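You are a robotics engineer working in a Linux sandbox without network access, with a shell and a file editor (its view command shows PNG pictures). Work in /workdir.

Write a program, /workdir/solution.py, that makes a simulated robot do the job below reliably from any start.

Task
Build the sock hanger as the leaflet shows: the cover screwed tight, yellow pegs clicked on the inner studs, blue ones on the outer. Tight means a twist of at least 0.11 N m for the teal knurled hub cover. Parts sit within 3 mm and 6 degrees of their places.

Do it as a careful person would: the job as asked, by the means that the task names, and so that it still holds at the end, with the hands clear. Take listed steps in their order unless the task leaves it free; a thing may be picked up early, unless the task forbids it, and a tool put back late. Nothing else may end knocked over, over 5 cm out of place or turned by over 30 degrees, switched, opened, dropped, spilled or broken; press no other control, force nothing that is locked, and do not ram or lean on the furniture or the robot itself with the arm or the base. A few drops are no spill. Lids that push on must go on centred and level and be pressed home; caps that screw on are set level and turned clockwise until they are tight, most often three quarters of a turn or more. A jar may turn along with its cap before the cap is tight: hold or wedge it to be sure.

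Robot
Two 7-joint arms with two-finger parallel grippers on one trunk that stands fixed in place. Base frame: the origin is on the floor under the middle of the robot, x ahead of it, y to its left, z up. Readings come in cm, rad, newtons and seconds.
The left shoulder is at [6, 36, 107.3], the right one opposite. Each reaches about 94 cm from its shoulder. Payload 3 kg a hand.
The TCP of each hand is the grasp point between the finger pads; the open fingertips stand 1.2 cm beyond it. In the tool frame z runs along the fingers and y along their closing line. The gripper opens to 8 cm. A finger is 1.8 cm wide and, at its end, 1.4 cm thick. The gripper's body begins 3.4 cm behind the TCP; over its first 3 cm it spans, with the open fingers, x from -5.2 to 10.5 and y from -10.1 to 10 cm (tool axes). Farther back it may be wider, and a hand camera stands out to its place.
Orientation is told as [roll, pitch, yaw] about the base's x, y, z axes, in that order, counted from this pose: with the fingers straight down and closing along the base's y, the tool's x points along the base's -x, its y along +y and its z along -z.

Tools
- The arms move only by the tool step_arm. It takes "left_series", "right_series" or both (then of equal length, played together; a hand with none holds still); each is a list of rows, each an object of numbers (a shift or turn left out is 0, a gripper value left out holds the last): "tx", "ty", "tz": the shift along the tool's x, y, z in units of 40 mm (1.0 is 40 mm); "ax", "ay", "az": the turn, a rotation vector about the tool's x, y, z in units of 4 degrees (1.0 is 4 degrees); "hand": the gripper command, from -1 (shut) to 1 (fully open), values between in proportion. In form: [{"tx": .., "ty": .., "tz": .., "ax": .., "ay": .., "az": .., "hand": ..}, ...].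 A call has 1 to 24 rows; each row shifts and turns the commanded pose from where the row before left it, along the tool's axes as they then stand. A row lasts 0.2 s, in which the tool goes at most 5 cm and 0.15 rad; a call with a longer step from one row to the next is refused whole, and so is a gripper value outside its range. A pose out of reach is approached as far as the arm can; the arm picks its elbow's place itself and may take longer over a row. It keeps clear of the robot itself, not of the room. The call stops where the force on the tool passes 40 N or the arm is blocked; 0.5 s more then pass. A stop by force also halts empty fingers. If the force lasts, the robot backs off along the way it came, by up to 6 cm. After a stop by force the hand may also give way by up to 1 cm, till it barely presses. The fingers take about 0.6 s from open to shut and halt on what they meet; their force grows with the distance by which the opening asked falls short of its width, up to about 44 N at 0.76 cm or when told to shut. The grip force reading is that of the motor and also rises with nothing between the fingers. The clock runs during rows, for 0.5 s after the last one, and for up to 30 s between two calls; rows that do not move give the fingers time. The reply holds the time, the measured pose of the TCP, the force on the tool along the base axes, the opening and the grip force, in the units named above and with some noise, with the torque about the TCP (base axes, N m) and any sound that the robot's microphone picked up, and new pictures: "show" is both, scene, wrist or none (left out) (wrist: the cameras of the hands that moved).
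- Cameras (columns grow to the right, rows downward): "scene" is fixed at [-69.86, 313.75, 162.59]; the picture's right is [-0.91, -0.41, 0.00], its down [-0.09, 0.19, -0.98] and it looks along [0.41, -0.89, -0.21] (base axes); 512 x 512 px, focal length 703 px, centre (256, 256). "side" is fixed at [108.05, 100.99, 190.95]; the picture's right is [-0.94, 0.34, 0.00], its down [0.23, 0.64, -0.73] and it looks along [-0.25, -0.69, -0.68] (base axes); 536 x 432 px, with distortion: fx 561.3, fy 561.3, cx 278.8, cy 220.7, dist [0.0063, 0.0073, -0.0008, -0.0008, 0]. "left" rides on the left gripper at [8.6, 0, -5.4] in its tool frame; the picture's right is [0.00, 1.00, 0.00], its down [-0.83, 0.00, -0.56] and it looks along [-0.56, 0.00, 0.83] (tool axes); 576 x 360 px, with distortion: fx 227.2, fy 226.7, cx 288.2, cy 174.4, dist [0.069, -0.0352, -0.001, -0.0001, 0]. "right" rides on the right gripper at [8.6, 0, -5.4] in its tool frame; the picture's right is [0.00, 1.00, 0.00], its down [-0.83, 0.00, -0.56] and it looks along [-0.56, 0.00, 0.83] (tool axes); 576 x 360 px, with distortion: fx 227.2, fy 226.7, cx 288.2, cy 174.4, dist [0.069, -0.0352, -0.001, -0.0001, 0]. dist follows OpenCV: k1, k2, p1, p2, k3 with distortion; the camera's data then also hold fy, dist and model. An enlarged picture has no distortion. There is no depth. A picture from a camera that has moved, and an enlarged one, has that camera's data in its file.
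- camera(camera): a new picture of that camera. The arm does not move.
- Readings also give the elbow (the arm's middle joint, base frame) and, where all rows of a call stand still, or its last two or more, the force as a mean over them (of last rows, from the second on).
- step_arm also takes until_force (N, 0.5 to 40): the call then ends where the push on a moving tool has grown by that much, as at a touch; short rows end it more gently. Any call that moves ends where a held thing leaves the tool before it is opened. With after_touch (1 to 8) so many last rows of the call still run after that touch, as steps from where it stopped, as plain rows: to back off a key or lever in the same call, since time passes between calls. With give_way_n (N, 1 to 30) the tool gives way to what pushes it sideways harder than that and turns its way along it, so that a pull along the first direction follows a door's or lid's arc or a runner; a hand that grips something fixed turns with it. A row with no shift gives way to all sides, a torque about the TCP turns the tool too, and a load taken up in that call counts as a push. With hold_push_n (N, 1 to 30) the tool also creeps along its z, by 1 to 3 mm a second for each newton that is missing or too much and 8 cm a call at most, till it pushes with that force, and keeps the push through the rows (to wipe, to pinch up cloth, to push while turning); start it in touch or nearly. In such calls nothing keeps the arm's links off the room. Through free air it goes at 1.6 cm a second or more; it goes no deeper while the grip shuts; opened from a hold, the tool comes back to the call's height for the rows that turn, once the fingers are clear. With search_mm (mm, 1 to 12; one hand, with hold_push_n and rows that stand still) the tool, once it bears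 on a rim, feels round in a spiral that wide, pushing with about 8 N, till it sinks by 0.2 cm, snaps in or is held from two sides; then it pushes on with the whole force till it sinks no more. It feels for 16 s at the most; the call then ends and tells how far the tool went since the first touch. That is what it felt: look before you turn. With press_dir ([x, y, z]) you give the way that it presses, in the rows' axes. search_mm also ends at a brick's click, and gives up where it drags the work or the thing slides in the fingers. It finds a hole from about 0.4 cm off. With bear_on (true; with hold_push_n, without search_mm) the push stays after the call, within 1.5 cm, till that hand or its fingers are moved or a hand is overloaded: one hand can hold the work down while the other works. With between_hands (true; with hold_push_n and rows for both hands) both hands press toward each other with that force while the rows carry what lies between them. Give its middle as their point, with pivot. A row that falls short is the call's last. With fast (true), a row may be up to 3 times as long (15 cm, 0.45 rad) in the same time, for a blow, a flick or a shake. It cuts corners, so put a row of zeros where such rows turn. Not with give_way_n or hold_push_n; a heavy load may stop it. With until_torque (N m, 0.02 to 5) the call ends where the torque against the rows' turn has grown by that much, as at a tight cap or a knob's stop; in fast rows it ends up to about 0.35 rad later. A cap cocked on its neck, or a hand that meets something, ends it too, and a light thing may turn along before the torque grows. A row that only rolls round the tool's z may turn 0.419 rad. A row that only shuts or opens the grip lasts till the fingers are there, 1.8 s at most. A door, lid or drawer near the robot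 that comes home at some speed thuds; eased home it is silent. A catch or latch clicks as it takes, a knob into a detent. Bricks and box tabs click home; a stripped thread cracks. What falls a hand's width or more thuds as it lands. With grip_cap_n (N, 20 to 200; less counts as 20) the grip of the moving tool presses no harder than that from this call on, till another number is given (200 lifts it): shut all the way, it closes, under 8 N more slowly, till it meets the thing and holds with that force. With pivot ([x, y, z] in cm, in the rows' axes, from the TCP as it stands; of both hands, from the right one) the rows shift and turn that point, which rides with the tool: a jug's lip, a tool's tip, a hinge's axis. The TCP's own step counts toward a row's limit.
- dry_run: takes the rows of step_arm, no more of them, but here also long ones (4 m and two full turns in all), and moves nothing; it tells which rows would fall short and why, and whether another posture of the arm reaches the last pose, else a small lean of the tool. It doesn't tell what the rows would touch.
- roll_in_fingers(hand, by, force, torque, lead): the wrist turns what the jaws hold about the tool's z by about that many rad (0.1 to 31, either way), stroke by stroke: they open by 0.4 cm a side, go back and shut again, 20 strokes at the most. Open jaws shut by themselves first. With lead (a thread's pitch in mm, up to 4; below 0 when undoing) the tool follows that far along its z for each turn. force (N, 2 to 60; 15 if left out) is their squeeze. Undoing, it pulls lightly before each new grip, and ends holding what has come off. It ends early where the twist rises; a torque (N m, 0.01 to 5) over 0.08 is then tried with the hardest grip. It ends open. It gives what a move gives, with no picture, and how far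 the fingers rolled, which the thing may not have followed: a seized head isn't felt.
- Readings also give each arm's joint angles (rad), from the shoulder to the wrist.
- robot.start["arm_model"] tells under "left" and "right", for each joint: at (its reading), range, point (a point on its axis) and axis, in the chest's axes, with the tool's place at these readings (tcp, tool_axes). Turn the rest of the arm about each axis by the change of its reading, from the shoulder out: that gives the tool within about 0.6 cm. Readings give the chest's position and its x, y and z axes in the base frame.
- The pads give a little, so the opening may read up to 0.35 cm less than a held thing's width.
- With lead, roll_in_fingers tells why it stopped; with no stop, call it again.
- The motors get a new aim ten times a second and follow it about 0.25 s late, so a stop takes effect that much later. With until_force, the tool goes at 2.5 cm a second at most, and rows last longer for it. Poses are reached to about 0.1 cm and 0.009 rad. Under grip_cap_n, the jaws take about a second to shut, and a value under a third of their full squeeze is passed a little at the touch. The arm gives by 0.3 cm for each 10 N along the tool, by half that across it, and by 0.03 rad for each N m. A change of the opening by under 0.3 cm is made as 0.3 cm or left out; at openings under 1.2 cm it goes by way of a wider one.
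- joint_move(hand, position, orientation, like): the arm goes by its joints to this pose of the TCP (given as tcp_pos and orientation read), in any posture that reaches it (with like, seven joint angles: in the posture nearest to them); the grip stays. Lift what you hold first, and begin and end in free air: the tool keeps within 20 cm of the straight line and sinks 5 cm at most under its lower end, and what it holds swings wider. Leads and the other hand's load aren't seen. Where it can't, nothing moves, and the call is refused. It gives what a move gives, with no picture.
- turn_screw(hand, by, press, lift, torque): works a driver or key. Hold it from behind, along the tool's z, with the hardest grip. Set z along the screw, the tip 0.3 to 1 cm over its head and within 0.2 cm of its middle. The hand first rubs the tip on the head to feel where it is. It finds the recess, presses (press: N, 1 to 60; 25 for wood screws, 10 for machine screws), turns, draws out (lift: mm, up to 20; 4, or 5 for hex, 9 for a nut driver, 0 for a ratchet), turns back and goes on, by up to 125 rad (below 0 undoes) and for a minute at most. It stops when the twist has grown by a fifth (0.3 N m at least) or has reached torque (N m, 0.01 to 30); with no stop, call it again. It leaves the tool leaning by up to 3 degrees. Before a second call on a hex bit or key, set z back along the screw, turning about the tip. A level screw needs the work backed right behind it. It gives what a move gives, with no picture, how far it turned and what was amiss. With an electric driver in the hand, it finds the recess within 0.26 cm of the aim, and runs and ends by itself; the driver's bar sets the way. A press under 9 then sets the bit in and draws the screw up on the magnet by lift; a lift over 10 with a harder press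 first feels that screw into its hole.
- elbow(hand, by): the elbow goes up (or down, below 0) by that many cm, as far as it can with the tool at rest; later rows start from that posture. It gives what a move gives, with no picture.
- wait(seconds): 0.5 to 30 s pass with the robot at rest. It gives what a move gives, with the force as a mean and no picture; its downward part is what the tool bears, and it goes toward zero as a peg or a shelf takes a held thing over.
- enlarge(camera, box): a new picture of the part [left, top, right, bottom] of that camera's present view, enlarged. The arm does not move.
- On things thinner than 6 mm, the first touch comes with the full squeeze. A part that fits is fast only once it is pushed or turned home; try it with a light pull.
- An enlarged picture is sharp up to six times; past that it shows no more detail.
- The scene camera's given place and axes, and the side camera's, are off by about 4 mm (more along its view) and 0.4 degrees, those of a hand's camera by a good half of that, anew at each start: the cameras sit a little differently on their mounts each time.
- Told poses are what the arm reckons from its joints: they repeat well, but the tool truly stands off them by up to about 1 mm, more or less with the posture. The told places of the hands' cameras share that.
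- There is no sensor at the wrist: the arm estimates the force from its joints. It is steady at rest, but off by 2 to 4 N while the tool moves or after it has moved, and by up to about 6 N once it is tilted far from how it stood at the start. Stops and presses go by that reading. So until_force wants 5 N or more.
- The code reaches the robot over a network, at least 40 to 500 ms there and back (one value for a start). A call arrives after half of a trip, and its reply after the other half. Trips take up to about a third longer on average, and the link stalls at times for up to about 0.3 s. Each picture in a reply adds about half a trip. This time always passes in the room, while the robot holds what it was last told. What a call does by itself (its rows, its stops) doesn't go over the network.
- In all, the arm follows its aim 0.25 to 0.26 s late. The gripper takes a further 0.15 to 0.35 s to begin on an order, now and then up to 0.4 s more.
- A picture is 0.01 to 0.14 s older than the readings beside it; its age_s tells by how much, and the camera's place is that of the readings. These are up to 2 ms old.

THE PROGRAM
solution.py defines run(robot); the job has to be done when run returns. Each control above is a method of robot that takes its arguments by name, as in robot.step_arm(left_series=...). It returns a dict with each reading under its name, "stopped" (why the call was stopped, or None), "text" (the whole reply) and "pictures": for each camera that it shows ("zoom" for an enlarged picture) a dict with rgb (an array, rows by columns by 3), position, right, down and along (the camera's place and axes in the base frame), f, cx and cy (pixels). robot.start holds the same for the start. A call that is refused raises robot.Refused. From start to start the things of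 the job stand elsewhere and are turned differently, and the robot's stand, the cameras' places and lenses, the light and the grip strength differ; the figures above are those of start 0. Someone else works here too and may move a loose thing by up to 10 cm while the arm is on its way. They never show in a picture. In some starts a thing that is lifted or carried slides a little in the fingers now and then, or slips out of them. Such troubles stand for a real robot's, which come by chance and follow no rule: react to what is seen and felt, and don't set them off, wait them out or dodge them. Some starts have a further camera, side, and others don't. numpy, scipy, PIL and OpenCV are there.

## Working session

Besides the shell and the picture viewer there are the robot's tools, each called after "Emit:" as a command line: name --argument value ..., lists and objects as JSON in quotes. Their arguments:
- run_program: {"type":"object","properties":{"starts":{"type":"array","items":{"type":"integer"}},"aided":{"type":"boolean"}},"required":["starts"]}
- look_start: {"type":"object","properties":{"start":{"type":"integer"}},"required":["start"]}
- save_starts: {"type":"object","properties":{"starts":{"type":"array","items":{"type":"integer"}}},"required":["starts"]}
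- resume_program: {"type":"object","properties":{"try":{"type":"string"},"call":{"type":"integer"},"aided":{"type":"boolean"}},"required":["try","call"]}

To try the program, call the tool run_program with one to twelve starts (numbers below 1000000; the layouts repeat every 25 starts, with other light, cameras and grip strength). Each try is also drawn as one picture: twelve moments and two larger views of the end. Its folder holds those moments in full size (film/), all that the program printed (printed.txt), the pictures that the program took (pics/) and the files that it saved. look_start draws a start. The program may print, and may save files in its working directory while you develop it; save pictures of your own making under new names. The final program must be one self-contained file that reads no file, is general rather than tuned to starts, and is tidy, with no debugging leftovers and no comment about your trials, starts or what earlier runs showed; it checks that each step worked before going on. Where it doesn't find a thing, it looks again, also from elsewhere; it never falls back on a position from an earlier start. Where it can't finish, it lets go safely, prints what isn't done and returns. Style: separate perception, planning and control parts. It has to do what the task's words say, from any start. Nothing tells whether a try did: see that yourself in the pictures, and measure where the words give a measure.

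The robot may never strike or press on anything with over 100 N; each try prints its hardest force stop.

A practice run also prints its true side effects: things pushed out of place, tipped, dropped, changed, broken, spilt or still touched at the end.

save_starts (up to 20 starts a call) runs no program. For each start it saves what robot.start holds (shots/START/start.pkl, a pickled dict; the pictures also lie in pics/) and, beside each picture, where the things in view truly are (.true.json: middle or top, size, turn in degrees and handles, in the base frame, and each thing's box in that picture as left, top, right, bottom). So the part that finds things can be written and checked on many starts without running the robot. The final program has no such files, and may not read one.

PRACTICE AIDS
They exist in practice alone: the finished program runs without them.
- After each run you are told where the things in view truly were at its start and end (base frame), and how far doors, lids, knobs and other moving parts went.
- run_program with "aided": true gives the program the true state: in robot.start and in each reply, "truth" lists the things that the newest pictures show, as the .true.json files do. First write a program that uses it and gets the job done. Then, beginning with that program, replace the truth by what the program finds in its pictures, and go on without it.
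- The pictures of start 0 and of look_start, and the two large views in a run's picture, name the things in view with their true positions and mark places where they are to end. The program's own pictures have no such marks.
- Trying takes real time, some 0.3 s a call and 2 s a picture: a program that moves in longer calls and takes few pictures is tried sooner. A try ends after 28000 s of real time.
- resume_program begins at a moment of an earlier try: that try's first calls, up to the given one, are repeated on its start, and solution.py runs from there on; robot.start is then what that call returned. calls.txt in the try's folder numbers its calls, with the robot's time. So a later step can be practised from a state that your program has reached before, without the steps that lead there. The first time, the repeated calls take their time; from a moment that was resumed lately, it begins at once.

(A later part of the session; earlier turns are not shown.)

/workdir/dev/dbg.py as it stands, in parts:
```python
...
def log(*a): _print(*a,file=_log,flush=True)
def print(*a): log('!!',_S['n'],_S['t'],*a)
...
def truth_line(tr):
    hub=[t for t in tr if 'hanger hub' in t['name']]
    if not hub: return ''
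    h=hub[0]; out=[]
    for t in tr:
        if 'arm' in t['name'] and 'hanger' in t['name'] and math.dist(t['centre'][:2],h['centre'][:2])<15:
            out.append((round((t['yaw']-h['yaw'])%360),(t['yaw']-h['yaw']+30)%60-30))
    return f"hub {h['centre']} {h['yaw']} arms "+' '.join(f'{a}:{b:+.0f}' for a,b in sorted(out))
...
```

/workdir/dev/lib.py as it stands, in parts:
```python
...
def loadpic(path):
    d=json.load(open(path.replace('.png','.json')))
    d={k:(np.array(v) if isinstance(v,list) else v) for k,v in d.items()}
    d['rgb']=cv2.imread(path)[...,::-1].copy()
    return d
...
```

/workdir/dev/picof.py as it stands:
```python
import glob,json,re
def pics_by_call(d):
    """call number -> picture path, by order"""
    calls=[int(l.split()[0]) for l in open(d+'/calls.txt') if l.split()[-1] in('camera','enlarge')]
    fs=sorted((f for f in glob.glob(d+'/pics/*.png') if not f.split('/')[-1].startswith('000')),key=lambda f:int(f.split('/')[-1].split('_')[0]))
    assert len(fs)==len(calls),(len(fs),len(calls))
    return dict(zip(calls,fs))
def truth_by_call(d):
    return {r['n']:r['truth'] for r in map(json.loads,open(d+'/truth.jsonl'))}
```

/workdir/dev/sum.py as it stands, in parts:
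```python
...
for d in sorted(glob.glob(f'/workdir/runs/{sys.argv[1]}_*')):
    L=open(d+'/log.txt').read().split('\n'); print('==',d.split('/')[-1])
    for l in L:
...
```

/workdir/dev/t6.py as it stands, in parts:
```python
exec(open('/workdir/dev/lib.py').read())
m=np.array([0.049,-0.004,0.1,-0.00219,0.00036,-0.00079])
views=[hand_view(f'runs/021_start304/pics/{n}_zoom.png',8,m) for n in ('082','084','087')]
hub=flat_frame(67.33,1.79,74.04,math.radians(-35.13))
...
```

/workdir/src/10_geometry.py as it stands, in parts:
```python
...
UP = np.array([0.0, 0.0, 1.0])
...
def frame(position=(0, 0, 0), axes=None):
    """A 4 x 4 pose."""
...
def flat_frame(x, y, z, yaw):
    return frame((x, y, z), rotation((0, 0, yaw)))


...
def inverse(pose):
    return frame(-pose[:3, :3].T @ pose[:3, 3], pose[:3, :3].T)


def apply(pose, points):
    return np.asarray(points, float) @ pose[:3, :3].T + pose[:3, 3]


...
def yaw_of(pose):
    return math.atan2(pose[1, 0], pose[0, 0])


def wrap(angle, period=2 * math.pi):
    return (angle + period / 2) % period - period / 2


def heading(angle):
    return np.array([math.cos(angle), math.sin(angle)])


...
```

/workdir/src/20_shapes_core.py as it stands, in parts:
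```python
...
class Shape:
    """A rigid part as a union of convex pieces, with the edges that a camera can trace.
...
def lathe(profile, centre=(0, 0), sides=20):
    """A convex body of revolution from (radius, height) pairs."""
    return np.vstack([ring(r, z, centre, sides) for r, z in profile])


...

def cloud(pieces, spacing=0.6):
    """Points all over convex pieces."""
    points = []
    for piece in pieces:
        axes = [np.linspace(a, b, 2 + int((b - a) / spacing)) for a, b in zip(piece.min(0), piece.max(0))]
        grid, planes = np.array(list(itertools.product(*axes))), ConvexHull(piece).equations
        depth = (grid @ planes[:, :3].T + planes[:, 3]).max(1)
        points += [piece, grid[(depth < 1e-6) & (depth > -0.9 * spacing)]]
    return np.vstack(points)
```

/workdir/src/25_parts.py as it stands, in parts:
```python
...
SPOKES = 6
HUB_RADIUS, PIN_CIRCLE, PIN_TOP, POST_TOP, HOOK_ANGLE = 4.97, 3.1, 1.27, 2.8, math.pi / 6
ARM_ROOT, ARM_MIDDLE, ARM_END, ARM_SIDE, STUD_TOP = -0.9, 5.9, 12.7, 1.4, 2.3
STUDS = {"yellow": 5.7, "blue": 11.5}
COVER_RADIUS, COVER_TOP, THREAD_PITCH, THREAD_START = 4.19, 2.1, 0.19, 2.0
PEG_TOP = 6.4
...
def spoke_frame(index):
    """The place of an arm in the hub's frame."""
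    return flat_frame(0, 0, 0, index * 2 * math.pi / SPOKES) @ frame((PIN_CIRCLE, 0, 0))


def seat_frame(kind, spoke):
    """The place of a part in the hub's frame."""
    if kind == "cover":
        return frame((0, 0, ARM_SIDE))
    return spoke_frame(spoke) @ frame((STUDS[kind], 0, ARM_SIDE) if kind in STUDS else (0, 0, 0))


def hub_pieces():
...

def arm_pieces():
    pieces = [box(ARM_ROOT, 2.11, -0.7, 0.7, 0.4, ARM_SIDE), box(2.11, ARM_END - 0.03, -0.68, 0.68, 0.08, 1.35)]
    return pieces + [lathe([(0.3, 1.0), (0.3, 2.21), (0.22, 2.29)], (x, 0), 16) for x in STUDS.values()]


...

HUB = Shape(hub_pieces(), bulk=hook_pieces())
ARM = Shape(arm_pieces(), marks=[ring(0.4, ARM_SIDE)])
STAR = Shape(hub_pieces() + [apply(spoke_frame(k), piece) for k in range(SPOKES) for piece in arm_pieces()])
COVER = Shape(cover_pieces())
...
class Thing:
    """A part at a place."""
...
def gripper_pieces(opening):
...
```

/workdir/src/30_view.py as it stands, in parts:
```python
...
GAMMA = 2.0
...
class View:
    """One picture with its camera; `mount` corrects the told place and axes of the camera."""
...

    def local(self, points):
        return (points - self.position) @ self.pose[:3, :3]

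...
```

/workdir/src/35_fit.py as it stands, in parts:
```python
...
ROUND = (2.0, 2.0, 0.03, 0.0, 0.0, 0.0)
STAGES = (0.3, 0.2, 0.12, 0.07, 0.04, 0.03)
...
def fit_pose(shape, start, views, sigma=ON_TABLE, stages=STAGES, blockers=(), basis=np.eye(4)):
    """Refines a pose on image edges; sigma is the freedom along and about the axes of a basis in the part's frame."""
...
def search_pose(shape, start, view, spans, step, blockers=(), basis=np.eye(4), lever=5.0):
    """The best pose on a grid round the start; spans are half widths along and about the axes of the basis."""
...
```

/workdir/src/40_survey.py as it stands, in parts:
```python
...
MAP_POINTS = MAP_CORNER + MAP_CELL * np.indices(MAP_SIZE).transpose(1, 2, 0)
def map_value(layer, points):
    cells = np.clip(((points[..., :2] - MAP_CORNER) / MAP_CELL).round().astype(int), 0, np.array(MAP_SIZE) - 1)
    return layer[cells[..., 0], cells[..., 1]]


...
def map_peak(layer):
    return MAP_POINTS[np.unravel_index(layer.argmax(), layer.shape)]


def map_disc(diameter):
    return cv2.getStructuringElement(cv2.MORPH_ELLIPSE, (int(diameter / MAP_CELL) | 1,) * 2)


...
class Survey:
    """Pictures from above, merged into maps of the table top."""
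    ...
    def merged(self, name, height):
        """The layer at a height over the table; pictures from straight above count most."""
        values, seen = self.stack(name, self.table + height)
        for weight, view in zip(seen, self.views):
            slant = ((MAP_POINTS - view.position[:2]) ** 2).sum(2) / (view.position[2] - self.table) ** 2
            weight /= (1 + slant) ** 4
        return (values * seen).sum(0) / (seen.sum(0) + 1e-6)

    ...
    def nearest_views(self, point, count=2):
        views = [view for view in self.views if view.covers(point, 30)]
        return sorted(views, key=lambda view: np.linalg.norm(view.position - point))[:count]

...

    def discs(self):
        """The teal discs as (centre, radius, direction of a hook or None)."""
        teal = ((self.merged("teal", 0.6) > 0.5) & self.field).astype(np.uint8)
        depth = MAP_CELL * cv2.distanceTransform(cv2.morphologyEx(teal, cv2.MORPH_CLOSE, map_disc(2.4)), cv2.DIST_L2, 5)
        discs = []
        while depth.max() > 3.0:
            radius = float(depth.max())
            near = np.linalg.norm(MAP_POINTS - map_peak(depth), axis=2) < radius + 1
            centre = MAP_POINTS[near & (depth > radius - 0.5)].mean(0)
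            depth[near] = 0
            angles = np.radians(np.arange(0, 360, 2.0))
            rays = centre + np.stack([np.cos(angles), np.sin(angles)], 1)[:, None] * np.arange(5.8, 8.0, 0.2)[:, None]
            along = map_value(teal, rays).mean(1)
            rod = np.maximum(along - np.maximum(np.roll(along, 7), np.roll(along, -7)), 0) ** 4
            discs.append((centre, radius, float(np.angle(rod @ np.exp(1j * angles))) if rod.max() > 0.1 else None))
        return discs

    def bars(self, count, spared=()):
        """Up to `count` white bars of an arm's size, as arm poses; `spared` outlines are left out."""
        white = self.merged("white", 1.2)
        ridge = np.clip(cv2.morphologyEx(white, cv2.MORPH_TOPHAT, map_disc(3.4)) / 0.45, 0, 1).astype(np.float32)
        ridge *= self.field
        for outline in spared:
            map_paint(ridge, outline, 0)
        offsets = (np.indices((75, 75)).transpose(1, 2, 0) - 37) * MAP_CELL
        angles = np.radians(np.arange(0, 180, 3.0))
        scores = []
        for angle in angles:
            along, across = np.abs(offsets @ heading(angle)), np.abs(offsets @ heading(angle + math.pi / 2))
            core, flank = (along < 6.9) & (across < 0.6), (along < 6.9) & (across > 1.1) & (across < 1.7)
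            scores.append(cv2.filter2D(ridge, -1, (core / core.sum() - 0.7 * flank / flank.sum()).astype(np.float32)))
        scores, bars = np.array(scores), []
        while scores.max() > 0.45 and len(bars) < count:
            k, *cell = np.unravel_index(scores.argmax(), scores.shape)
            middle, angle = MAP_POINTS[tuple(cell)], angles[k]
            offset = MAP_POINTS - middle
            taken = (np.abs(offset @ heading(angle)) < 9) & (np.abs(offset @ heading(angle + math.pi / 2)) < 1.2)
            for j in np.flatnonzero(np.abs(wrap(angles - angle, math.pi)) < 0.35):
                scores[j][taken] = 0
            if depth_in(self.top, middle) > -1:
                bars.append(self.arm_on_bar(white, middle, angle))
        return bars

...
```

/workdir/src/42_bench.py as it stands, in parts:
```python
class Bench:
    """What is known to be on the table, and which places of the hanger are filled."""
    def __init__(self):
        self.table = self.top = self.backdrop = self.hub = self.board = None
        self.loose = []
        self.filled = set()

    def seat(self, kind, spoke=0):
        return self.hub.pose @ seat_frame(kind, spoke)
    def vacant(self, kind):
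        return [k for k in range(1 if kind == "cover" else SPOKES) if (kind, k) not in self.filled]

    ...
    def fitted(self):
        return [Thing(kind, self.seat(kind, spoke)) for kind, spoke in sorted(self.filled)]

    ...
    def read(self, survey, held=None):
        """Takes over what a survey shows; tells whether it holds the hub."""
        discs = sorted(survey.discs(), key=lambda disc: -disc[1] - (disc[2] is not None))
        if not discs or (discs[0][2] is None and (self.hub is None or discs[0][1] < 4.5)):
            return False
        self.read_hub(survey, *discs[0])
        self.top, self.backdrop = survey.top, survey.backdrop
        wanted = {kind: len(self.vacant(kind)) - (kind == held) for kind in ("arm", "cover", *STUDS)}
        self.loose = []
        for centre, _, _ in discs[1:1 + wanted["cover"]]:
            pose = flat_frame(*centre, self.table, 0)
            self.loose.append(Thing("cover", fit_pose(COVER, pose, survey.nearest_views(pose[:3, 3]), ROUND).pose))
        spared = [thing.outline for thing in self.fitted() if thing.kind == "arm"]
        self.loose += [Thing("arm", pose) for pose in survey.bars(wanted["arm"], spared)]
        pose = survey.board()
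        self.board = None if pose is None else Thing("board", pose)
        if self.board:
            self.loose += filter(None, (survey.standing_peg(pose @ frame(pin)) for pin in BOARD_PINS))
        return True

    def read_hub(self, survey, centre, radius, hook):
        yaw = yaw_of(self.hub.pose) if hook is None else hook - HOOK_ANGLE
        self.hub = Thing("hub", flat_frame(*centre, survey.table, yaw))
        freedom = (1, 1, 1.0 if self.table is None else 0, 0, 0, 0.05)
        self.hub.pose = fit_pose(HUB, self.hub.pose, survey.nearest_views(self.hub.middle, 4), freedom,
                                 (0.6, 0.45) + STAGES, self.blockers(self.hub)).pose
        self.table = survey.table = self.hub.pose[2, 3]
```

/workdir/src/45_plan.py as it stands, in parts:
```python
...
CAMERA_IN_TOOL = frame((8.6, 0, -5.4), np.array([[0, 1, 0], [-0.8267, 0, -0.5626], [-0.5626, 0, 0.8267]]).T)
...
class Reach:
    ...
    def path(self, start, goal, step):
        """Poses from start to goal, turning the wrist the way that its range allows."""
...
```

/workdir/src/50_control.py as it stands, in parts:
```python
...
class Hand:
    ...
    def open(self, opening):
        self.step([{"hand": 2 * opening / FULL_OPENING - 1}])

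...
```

View /tmp/m.png

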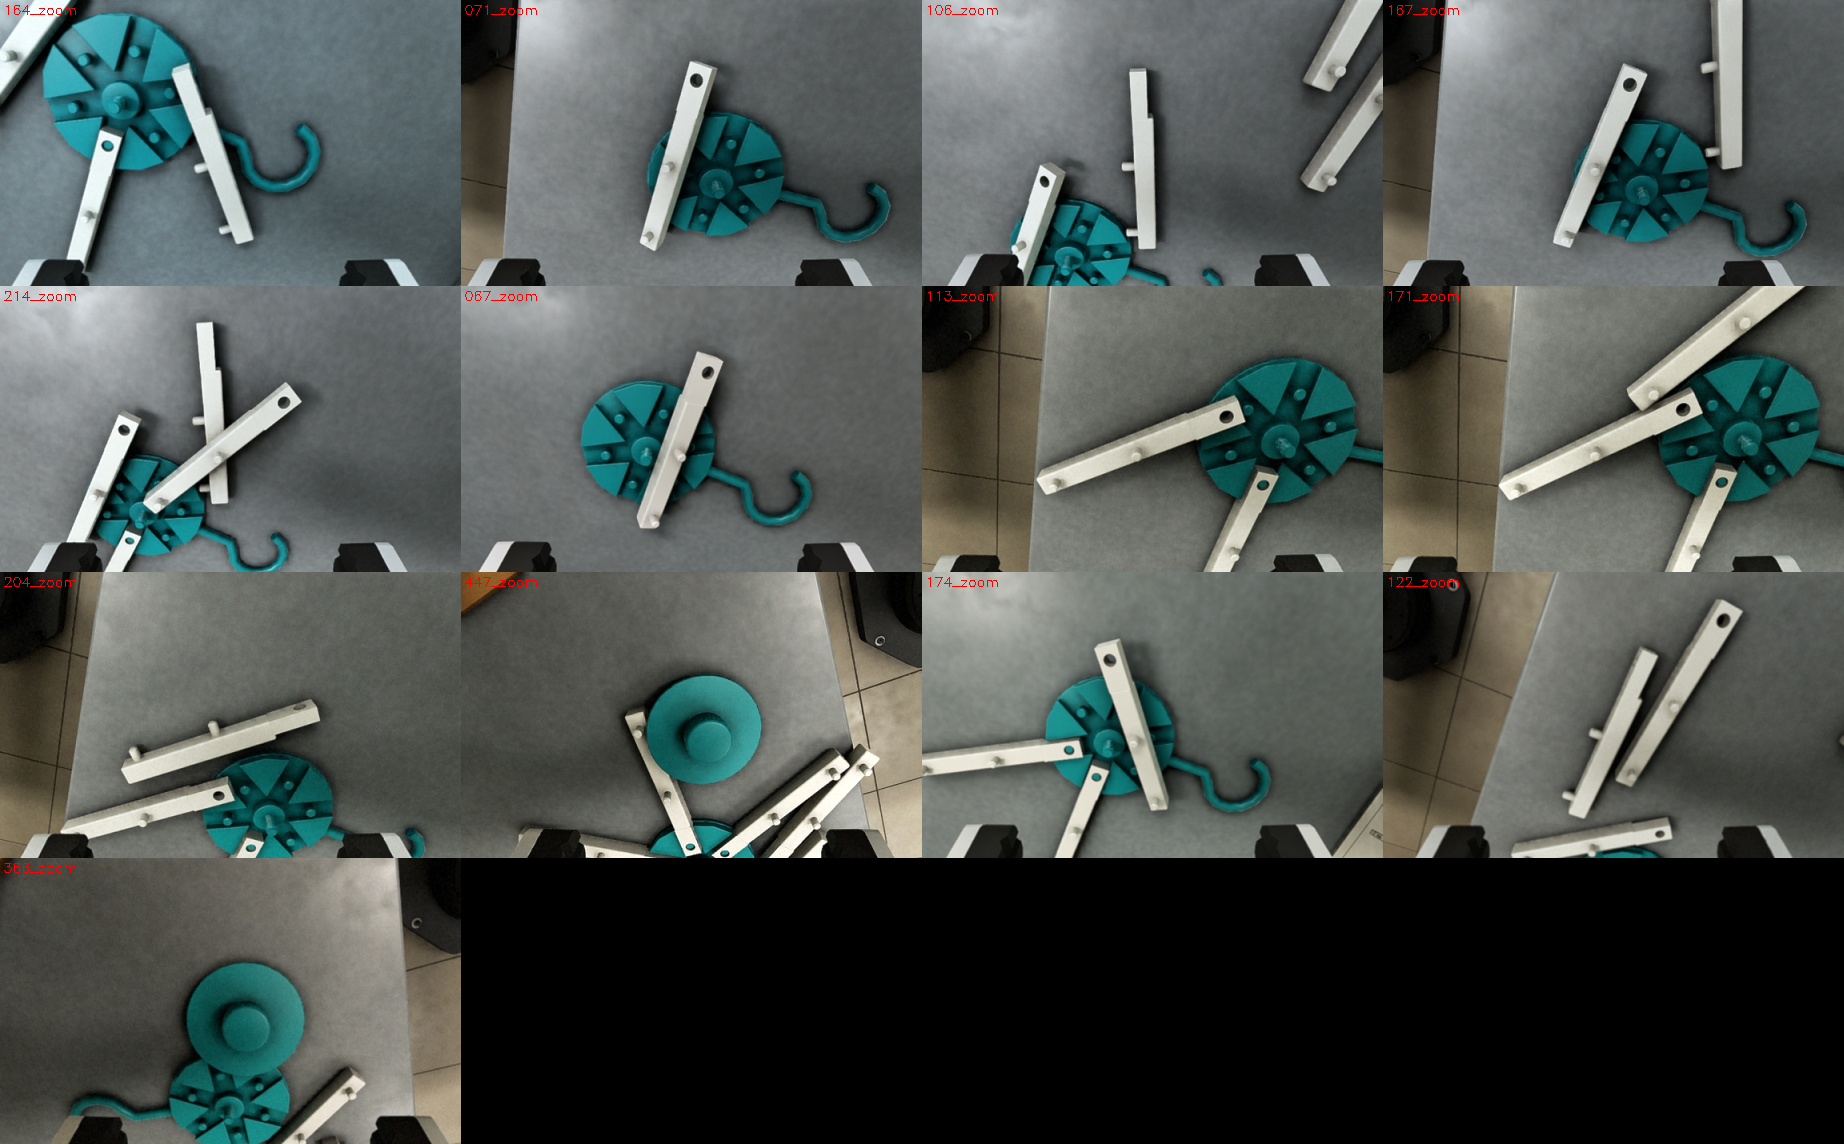

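```bash
cd /workdir; cp -r src bak/b
python3 - <<'EOF'
import re
def sub(f,a,b):
    s=open(f).read(); assert a in s,(f,a); open(f,'w').write(s.replace(a,b,1))
f='src/20_shapes_core.py'
sub(f,'''def cloud(pieces''','''def rod(a, b, radius):
    """A level round bar between two points."""
    along = b - a
    bar = lathe([(radius, 0), (radius, np.linalg.norm(along))], sides=12)[:, [2, 0, 1]]
    return apply(flat_frame(*a, math.atan2(along[1], along[0])), bar)


def cloud(pieces''')
f='src/25_parts.py'
sub(f,'''HUB_RADIUS, PIN_CIRCLE, PIN_TOP, POST_TOP, HOOK_ANGLE = 4.97, 3.1, 1.27, 2.8, math.pi / 6
''','''HUB_RADIUS, PIN_CIRCLE, PIN_TOP, POST_TOP = 4.97, 3.1, 1.27, 2.8
HOOK_LINE = apply(flat_frame(0, 0, 0.415, math.pi / 6), [(4.9, 0, 0), (8.29, 0, 0)] + [
    (11.2 + 2.38 * math.cos(a), 2.38 * math.sin(a), 0) for a in np.linspace(-2.26, 1.47, 8)])
''')
sub(f,"COVER_RADIUS, COVER_TOP, THREAD_PITCH, THREAD_START = 4.19, 2.1, 0.19, 2.0","COVER_RADIUS, COVER_TOP, THREAD_START, THREAD_TURNS = 4.19, 2.1, 2.0, 3")
s=open(f).read()
a=s.index('def seat_frame'); b=s.index('def arm_pieces')
s=s[:a]+'''def seat_frame(kind, spoke, skew=0.0):
    """The place of a part in the hub's frame; `skew` is how far its arm is turned in its channel."""
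    if kind == "cover":
        return frame((0, 0, ARM_SIDE))
    return spoke_frame(spoke) @ flat_frame(0, 0, 0, skew) @ frame((STUDS[kind], 0, ARM_SIDE) if kind in STUDS else (0, 0, 0))


def disc_pieces():
    wedge = [(x, y, z) for x, y in ((1.72, 0), (4.585, 1.745), (4.945, 0), (4.585, -1.745)) for z in (0.1, 0.89)]
    return [lathe([(HUB_RADIUS, 0), (HUB_RADIUS, 0.34)], sides=32)] + [
        apply(flat_frame(0, 0, 0, (k + 0.5) * math.pi / 3), wedge) for k in range(SPOKES)]


def post_pieces():
    pin = lathe([(0.36, 0.1), (0.36, 1.19), (0.28, PIN_TOP)], sides=16)
    post = lathe([(0.4, 0.5), (0.4, POST_TOP - 0.11), (0.3, POST_TOP - 0.02)], sides=16)
    return [lathe([(1.19, 0.1), (1.19, 1.26)], sides=24), post] + [apply(spoke_frame(k), pin) for k in range(SPOKES)]


def hook_pieces():
    return [rod(a, b, 0.36) for a, b in zip(HOOK_LINE, HOOK_LINE[1:])]


'''+s[b:]
s=s.replace("HUB = Shape(hub_pieces(), bulk=hook_pieces())\n","HUB = Shape(disc_pieces() + post_pieces(), bulk=hook_pieces())\nHUB_OUTLINE = Shape(disc_pieces() + hook_pieces())\n")
s=re.sub(r"STAR = Shape.*\n","",s)
open(f,'w').write(s)
f='src/30_view.py'
sub(f,'''    def local(self''','''    def tints(self):
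        """The same picture in pure colours, free of shading and shadows."""
        view, tones = copy.copy(self), self.light ** (1 / GAMMA) + 0.02
        view.light = (1.5 * tones / tones.sum(2, keepdims=True)) ** GAMMA
        return view

    def local(self''')
f='src/40_survey.py'
s=open(f).read()
a=s.index('    def discs(self)'); b=s.index('    def bars(')
s=s[:a]+'''    def teal(self):
        return (self.merged("teal", 0.6) * self.field).astype(np.float32)

    def hub(self):
        """The pose of the teal disc that has a hook, or None."""
        teal = cv2.GaussianBlur(self.teal(), (0, 0), 1.0)
        discs = cv2.filter2D(teal, -1, map_disc(2 * HUB_RADIUS) / map_disc(2 * HUB_RADIUS).sum(dtype=np.float32))
        inner = discs > 0.8 * cv2.dilate(discs, map_disc(8.0))
        centres = MAP_POINTS[::2, ::2][(inner & (discs > 0.45))[::2, ::2]]
        line = np.vstack([np.linspace(a, b, 2 + int(math.dist(a, b)))[1:] for a, b in zip(HOOK_LINE, HOOK_LINE[1:])])
        side = np.cross(np.gradient(line, axis=0), UP)
        side *= 1.1 / np.linalg.norm(side, axis=1, keepdims=True)
        best = (0.25, None)
        for yaw in np.radians(np.arange(0, 360, 2.0)) if len(centres) else ():
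            on, left, right = (map_value(teal, centres[:, None] + apply(flat_frame(0, 0, 0, yaw), points)[:, :2])
                               for points in (line, line + side, line - side))
            score = (on - np.maximum(left, right)).mean(1) * map_value(discs, centres)
            if score.max() > best[0]:
                best = (score.max(), flat_frame(*centres[score.argmax()], self.table, yaw))
        return best[1]

    def cover(self, hub):
        """The pose that the loose cover has if it lies flat; it is taken to lie on the hub if no other teal shows."""
        teal = self.teal()
        disc = map_disc(2 * COVER_RADIUS) / map_disc(2 * COVER_RADIUS).sum(dtype=np.float32)
        beside = teal * (np.linalg.norm(MAP_POINTS - hub[:2, 3], axis=2) > HUB_RADIUS + 0.5)
        whole, extra = (cv2.filter2D(layer, -1, disc) for layer in (teal, beside))
        centre = map_peak(whole + 0.5 * extra - (extra < 0.08) * (1 + 0.02 * np.linalg.norm(MAP_POINTS - hub[:2, 3], axis=2))
                          - (whole < 0.6) * 2)
        pose = flat_frame(*centre, self.table, 0)
        return fit_pose(COVER, pose, self.nearest_views(pose[:3, 3]), ROUND).pose

'''+s[b:]
open(f,'w').write(s)
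f='src/42_bench.py'
s=open(f).read()
s=s.replace("        self.filled = set()\n","        self.filled = set()\n        self.skews = [0.0] * SPOKES\n")
s=s.replace("seat_frame(kind, spoke)\n\n    def vacant","seat_frame(kind, spoke, self.skews[spoke])\n\n    def vacant")
a=s.index('        discs = sorted(survey.discs()'); b=s.index('        spared = ')
s=s[:a]+'''        pose = survey.hub()
        if pose is None:
            return False
        self.read_hub(survey, pose)
        self.top, self.backdrop = survey.top, survey.backdrop
        wanted = {kind: len(self.vacant(kind)) - (kind == held) for kind in ("arm", "cover", *STUDS)}
        self.loose = [Thing("cover", survey.cover(self.hub.pose))] if wanted["cover"] else []
'''+s[b:]
a=s.index('    def read_hub')
s=s[:a]+'''    def read_hub(self, survey, pose):
        self.hub, self.loose = Thing("hub", pose), []
        views = survey.nearest_views(self.hub.middle, 4)
        if self.table is None:
            pose = fit_pose(HUB, pose, views, (1, 1, 1, 0, 0, 0.02), (0.6, 0.45) + STAGES).pose
            self.table = survey.table = pose[2, 3]
        self.hub.pose = fit_pose(HUB_OUTLINE, pose, [view.tints() for view in views], (1, 1, 0, 0, 0, 0.1),
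                                 (0.45,) + STAGES, self.blockers(self.hub)).pose

    def read_hanger(self, view):
        """Corrects the hub's pose and the skews of its arms from a picture of the whole; tells whether all of them show."""
        hub, tints = self.hub, view.tints()
        blockers = [(thing.shape, thing.pose) for thing in self.fitted()]
        start = search_pose(HUB_OUTLINE, hub.pose, tints, (0.3, 0.3, 0, 0, 0, 1.0), 0.3, blockers, lever=9)
        hub.pose = start
        blockers = [(thing.shape, thing.pose) for thing in self.fitted()]
        fit = fit_pose(HUB_OUTLINE, start, [tints], (0.5, 0.5, 0, 0, 0, 0.1), blockers=blockers)
        hub.pose, supports = fit.pose, [fit.support]
        for spoke in range(SPOKES):
            arm = Thing("arm", hub.pose @ spoke_frame(spoke))
            start = search_pose(ARM, arm.pose, view, (0, 0, 0, 0, 0, 0.08), 0.2, self.blockers(arm), lever=ARM_END)
            fit = fit_pose(ARM, start, [view], (0.06, 0.06, 0, 0, 0, 0.05), blockers=self.blockers(arm))
            self.skews[spoke] = wrap(yaw_of(fit.pose) - yaw_of(arm.pose))
            supports.append(fit.support)
        return supports


'''
open(f,'w').write(s)
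EOF
cat > dev/t7.py <<'EOF'
exec(open('/workdir/dev/lib.py').read()); sys.path.insert(0,'/workdir/dev')
from picof import *
import time,re
def mounts(d):
    m={'left':np.zeros(6),'right':np.zeros(6)}; b={'left':np.zeros(3),'right':np.zeros(3)}
    for l in open(d+'/log.txt'):
        if 'MOUNT' in l:
            s=l.split()[1]; m[s]=np.array(eval(l[l.index('['):l.index(']')+1]))/[1,1,1,100,100,100]; b[s]=np.array(l.split('bias [')[1].split(']')[0].split(),float)
    return m,b
def load_view(d,f,width=8,side=None,cal=True):
    m,b=mounts(d); side=side or f.split('_')[-1][:-4]
    p=loadpic(f); p['position']=p['position']+b[side]*cal
    v=View(p,m[side]*cal); v.tool=v.told@inverse(CAMERA_IN_TOOL); v.blockers=[(Shape(screens=gripper_pieces(width)),v.tool)]; return v
def surveys(d):
    """(first call, [picture paths]) of each take_stock"""
    p=pics_by_call(d); out=[]; L=open(d+'/log.txt').read().split('\n')
    for i,l in enumerate(L):
        if l.startswith('> take_stock'):
            n=int(l.split()[2]); end=next((int(x.split()[2]) for x in L[i+1:] if x.startswith('> ')),9999)
            ks=[k for k in p if n<k<=end and not p[k].endswith('zoom.png')][:4]
            if len(ks)==4: out.append((ks,[p[k] for k in ks]))
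    return out
if __name__=='__main__':
  for d in sorted(glob.glob('runs/022_*'))+sorted(glob.glob('runs/021_*')):
    tr=truth_by_call(d)
    for j,(ks,fs) in enumerate(surveys(d)[:7]):
        views=[load_view(d,f,cal=j>0) for f in fs]; t0=time.time()
        s=Survey(views,74.03 if j else None); b=Bench(); b.table=74.03 if j else None
        ok=b.read(s); T=[t for k in ks for t in tr[k]]
        h=next(t for t in T if 'hanger hub' in t['name']); c=next((t for t in T if 'cover' in t['name']),None)
        yaw=math.radians(h['yaw']+60); hc=np.array(h['centre'][:2])-4.55*heading(yaw+math.pi/6)
        if not ok: print(d,ks[0],'NO HUB'); continue
        print(d[5:],ks[0],'hub err',(b.hub.pose[:2,3]-hc).round(2),round(math.degrees(wrap(yaw_of(b.hub.pose)-yaw)),1),round(b.table,2),'cover err',c and (b.loose[0].pose[:2,3]-c['centre'][:2]).round(1),c and c['tilt'],round(time.time()-t0,1))
EOF
python3 dev/t7.py
```

```text
022_start300 3 hub err [-0.19 -0.3 ] 0.3 74.51 cover err [-0.3  0. ] 0 2.3
022_start300 68 hub err [-0.16 -0.15] 0.2 74.03 cover err [-0.3  0.1] 0 1.6
022_start300 89 hub err [-0.19 -0.13] 0.1 74.03 cover err [-0.3  0.1] 0 1.6
022_start300 110 hub err [-0.16 -0.08] 0.2 74.03 cover err [-0.3  0. ] 0 1.6
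022_start300 139 hub err [-0.14 -0.14] 0.4 74.03 cover err [-0.3  0. ] 0 1.6
022_start300 174 hub err [-0.16 -0.16] 0.5 74.03 cover err [-0.3  0. ] 0 1.7
022_start300 209 hub err [-0.17 -0.13] 0.3 74.03 cover err [-0.3  0.1] 0 1.6
022_start302 3 hub err [-0.14  0.06] -0.1 73.88 cover err [0.3 0.1] 0 2.2
022_start302 60 hub err [-0.1   0.01] -0.4 74.03 cover err [-0.2  0. ] 0 1.7
022_start302 89 hub err [-0.07  0.06] -0.6 74.03 cover err [-0.1  0.1] 0 1.6
022_start302 105 hub err [-0.04 -0.  ] -0.5 74.03 cover err [-0.1  0. ] 0 1.7
022_start302 143 hub err [-0.1  -0.01] -0.4 74.03 cover err [-0.1  0.1] 0 1.8
022_start302 186 hub err [0.01 0.11] -0.6 74.03 cover err [-0.1  0.1] 0 1.6
022_start302 221 hub err [0.   0.16] -1.0 74.03 cover err [-0.1  0.1] 0 1.7
022_start305 3 hub err [0.06 0.04] -0.3 73.92 cover err [-0.1 -0.3] 0 2.3
022_start305 58 hub err [-0.01 -0.13] 0.6 74.03 cover err [-0.1 -0.1] 0 1.7
022_start305 93 hub err [-0.   -0.12] 0.2 74.03 cover err [-0.1 -0. ] 0 1.7
022_start305 128 hub err [-0.04 -0.13] 0.5 74.03 cover err [-0.1 -0.1] 0 1.8
022_start305 163 hub err [-0.03 -0.16] 0.2 74.03 cover err [-0.1 -0.1] 0 1.7
022_start305 198 hub err [ 0.  -0.1] 0.1 74.03 cover err [-0.  -0.1] 0 1.7
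022_start305 233 hub err [-0.04 -0.11] 0.4 74.03 cover err [-0.2 -0.1] 0 1.7
022_start306 3 hub err [-0.14  0.04] 0.4 74.13 cover err [-0.2  0.3] 0 2.3
022_start306 67 hub err [-0.1  -0.09] 0.7 74.03 cover err [-0.2  0.1] 0 1.7
022_start306 96 hub err [ 0.01 -0.06] 0.7 74.03 cover err [-0.2  0.1] 0 1.8
022_start306 117 hub err [-0.01 -0.05] 0.4 74.03 cover err [-0.1  0.1] 0 1.7
022_start306 146 hub err [ 0.02 -0.06] 0.6 74.03 cover err [-0.2  0.1] 0 1.7
022_start306 176 hub err [ 0.04 -0.09] 0.6 74.03 cover err [-0.2  0.1] 0 1.7
022_start306 246 hub err [-0.03 -0.01] 0.2 74.03 cover err [-0.2  0.1] 0 1.8
022_start308 3 hub err [-0.02  0.09] 0.1 74.23 cover err [-0.1  0.2] 0 2.4
022_start308 52 hub err [-0.09  0.06] 0.2 74.03 cover err [-0.1  0.1] 0 1.9
022_start308 73 hub err [-0.07  0.06] -0.4 74.03 cover err [-0.1  0.1] 0 2.1
022_start308 107 hub err [-0.12 -0.03] 0.4 74.03 cover err [-0.1  0.1] 0 2.0
022_start308 150 hub err [-0.13 -0.03] 0.4 74.03 cover err [-0.1  0.1] 0 2.0
022_start308 185 hub err [-0.12 -0.03] 0.4 74.03 cover err [-0.   0.1] 0 2.1
022_start308 220 hub err [-0.12 -0.05] 0.4 74.03 cover err [-0.   0.1] 0 2.2
022_start311 3 hub err [0.47 0.05] -0.3 74.28 cover err [ 0.5 -0.2] 0 3.2
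022_start311 52 hub err [ 0.02 -0.2 ] 0.7 74.03 cover err [-0.  0.] 0 2.2
022_start311 73 hub err [ 0.02 -0.18] 0.6 74.03 cover err [-0. -0.] 0 2.4
022_start311 102 hub err [ 0.  -0.2] 0.7 74.03 cover err [-0.  0.] 0 2.1
022_start311 116 hub err [ 0.   -0.19] 0.6 74.03 cover err [-0. -0.] 0 2.0
022_start311 130 hub err [ 0.01 -0.18] 0.6 74.03 cover err [-0. -0.] 0 1.9
022_start311 144 hub err [ 0.02 -0.19] 0.6 74.03 cover err [-0. -0.] 0 2.2
021_start301 3 hub err [0.   0.01] 0.8 73.36 cover err [-0.1 -0.3] 0 2.9
021_start301 61 hub err [-0.06 -0.13] -0.4 74.03 cover err [ 0.  -0.1] 0 1.9
021_start301 188 hub err [-0.   -0.09] 0.1 74.03 cover err [ 0.1 -0.1] 0 2.1
021_start301 268 hub err [-0.02 -0.02] 0.8 74.03 cover err [-0.  -0.5] 0 2.1
021_start304 3 hub err [ 0.15 -0.08] 0.3 73.94 cover err [-0.3  0. ] 0 2.8
021_start304 36 hub err [-0.05  0.06] 0.3 74.03 cover err [-0.2  0.2] 0 2.1
021_start304 71 hub err [-0.01  0.08] 0.0 74.03 cover err [-0.2  0.2] 0 2.1
021_start304 239 hub err [-0.13  0.17] 0.7 74.03 cover err [ 0.2 -0.1] 0 2.0
```

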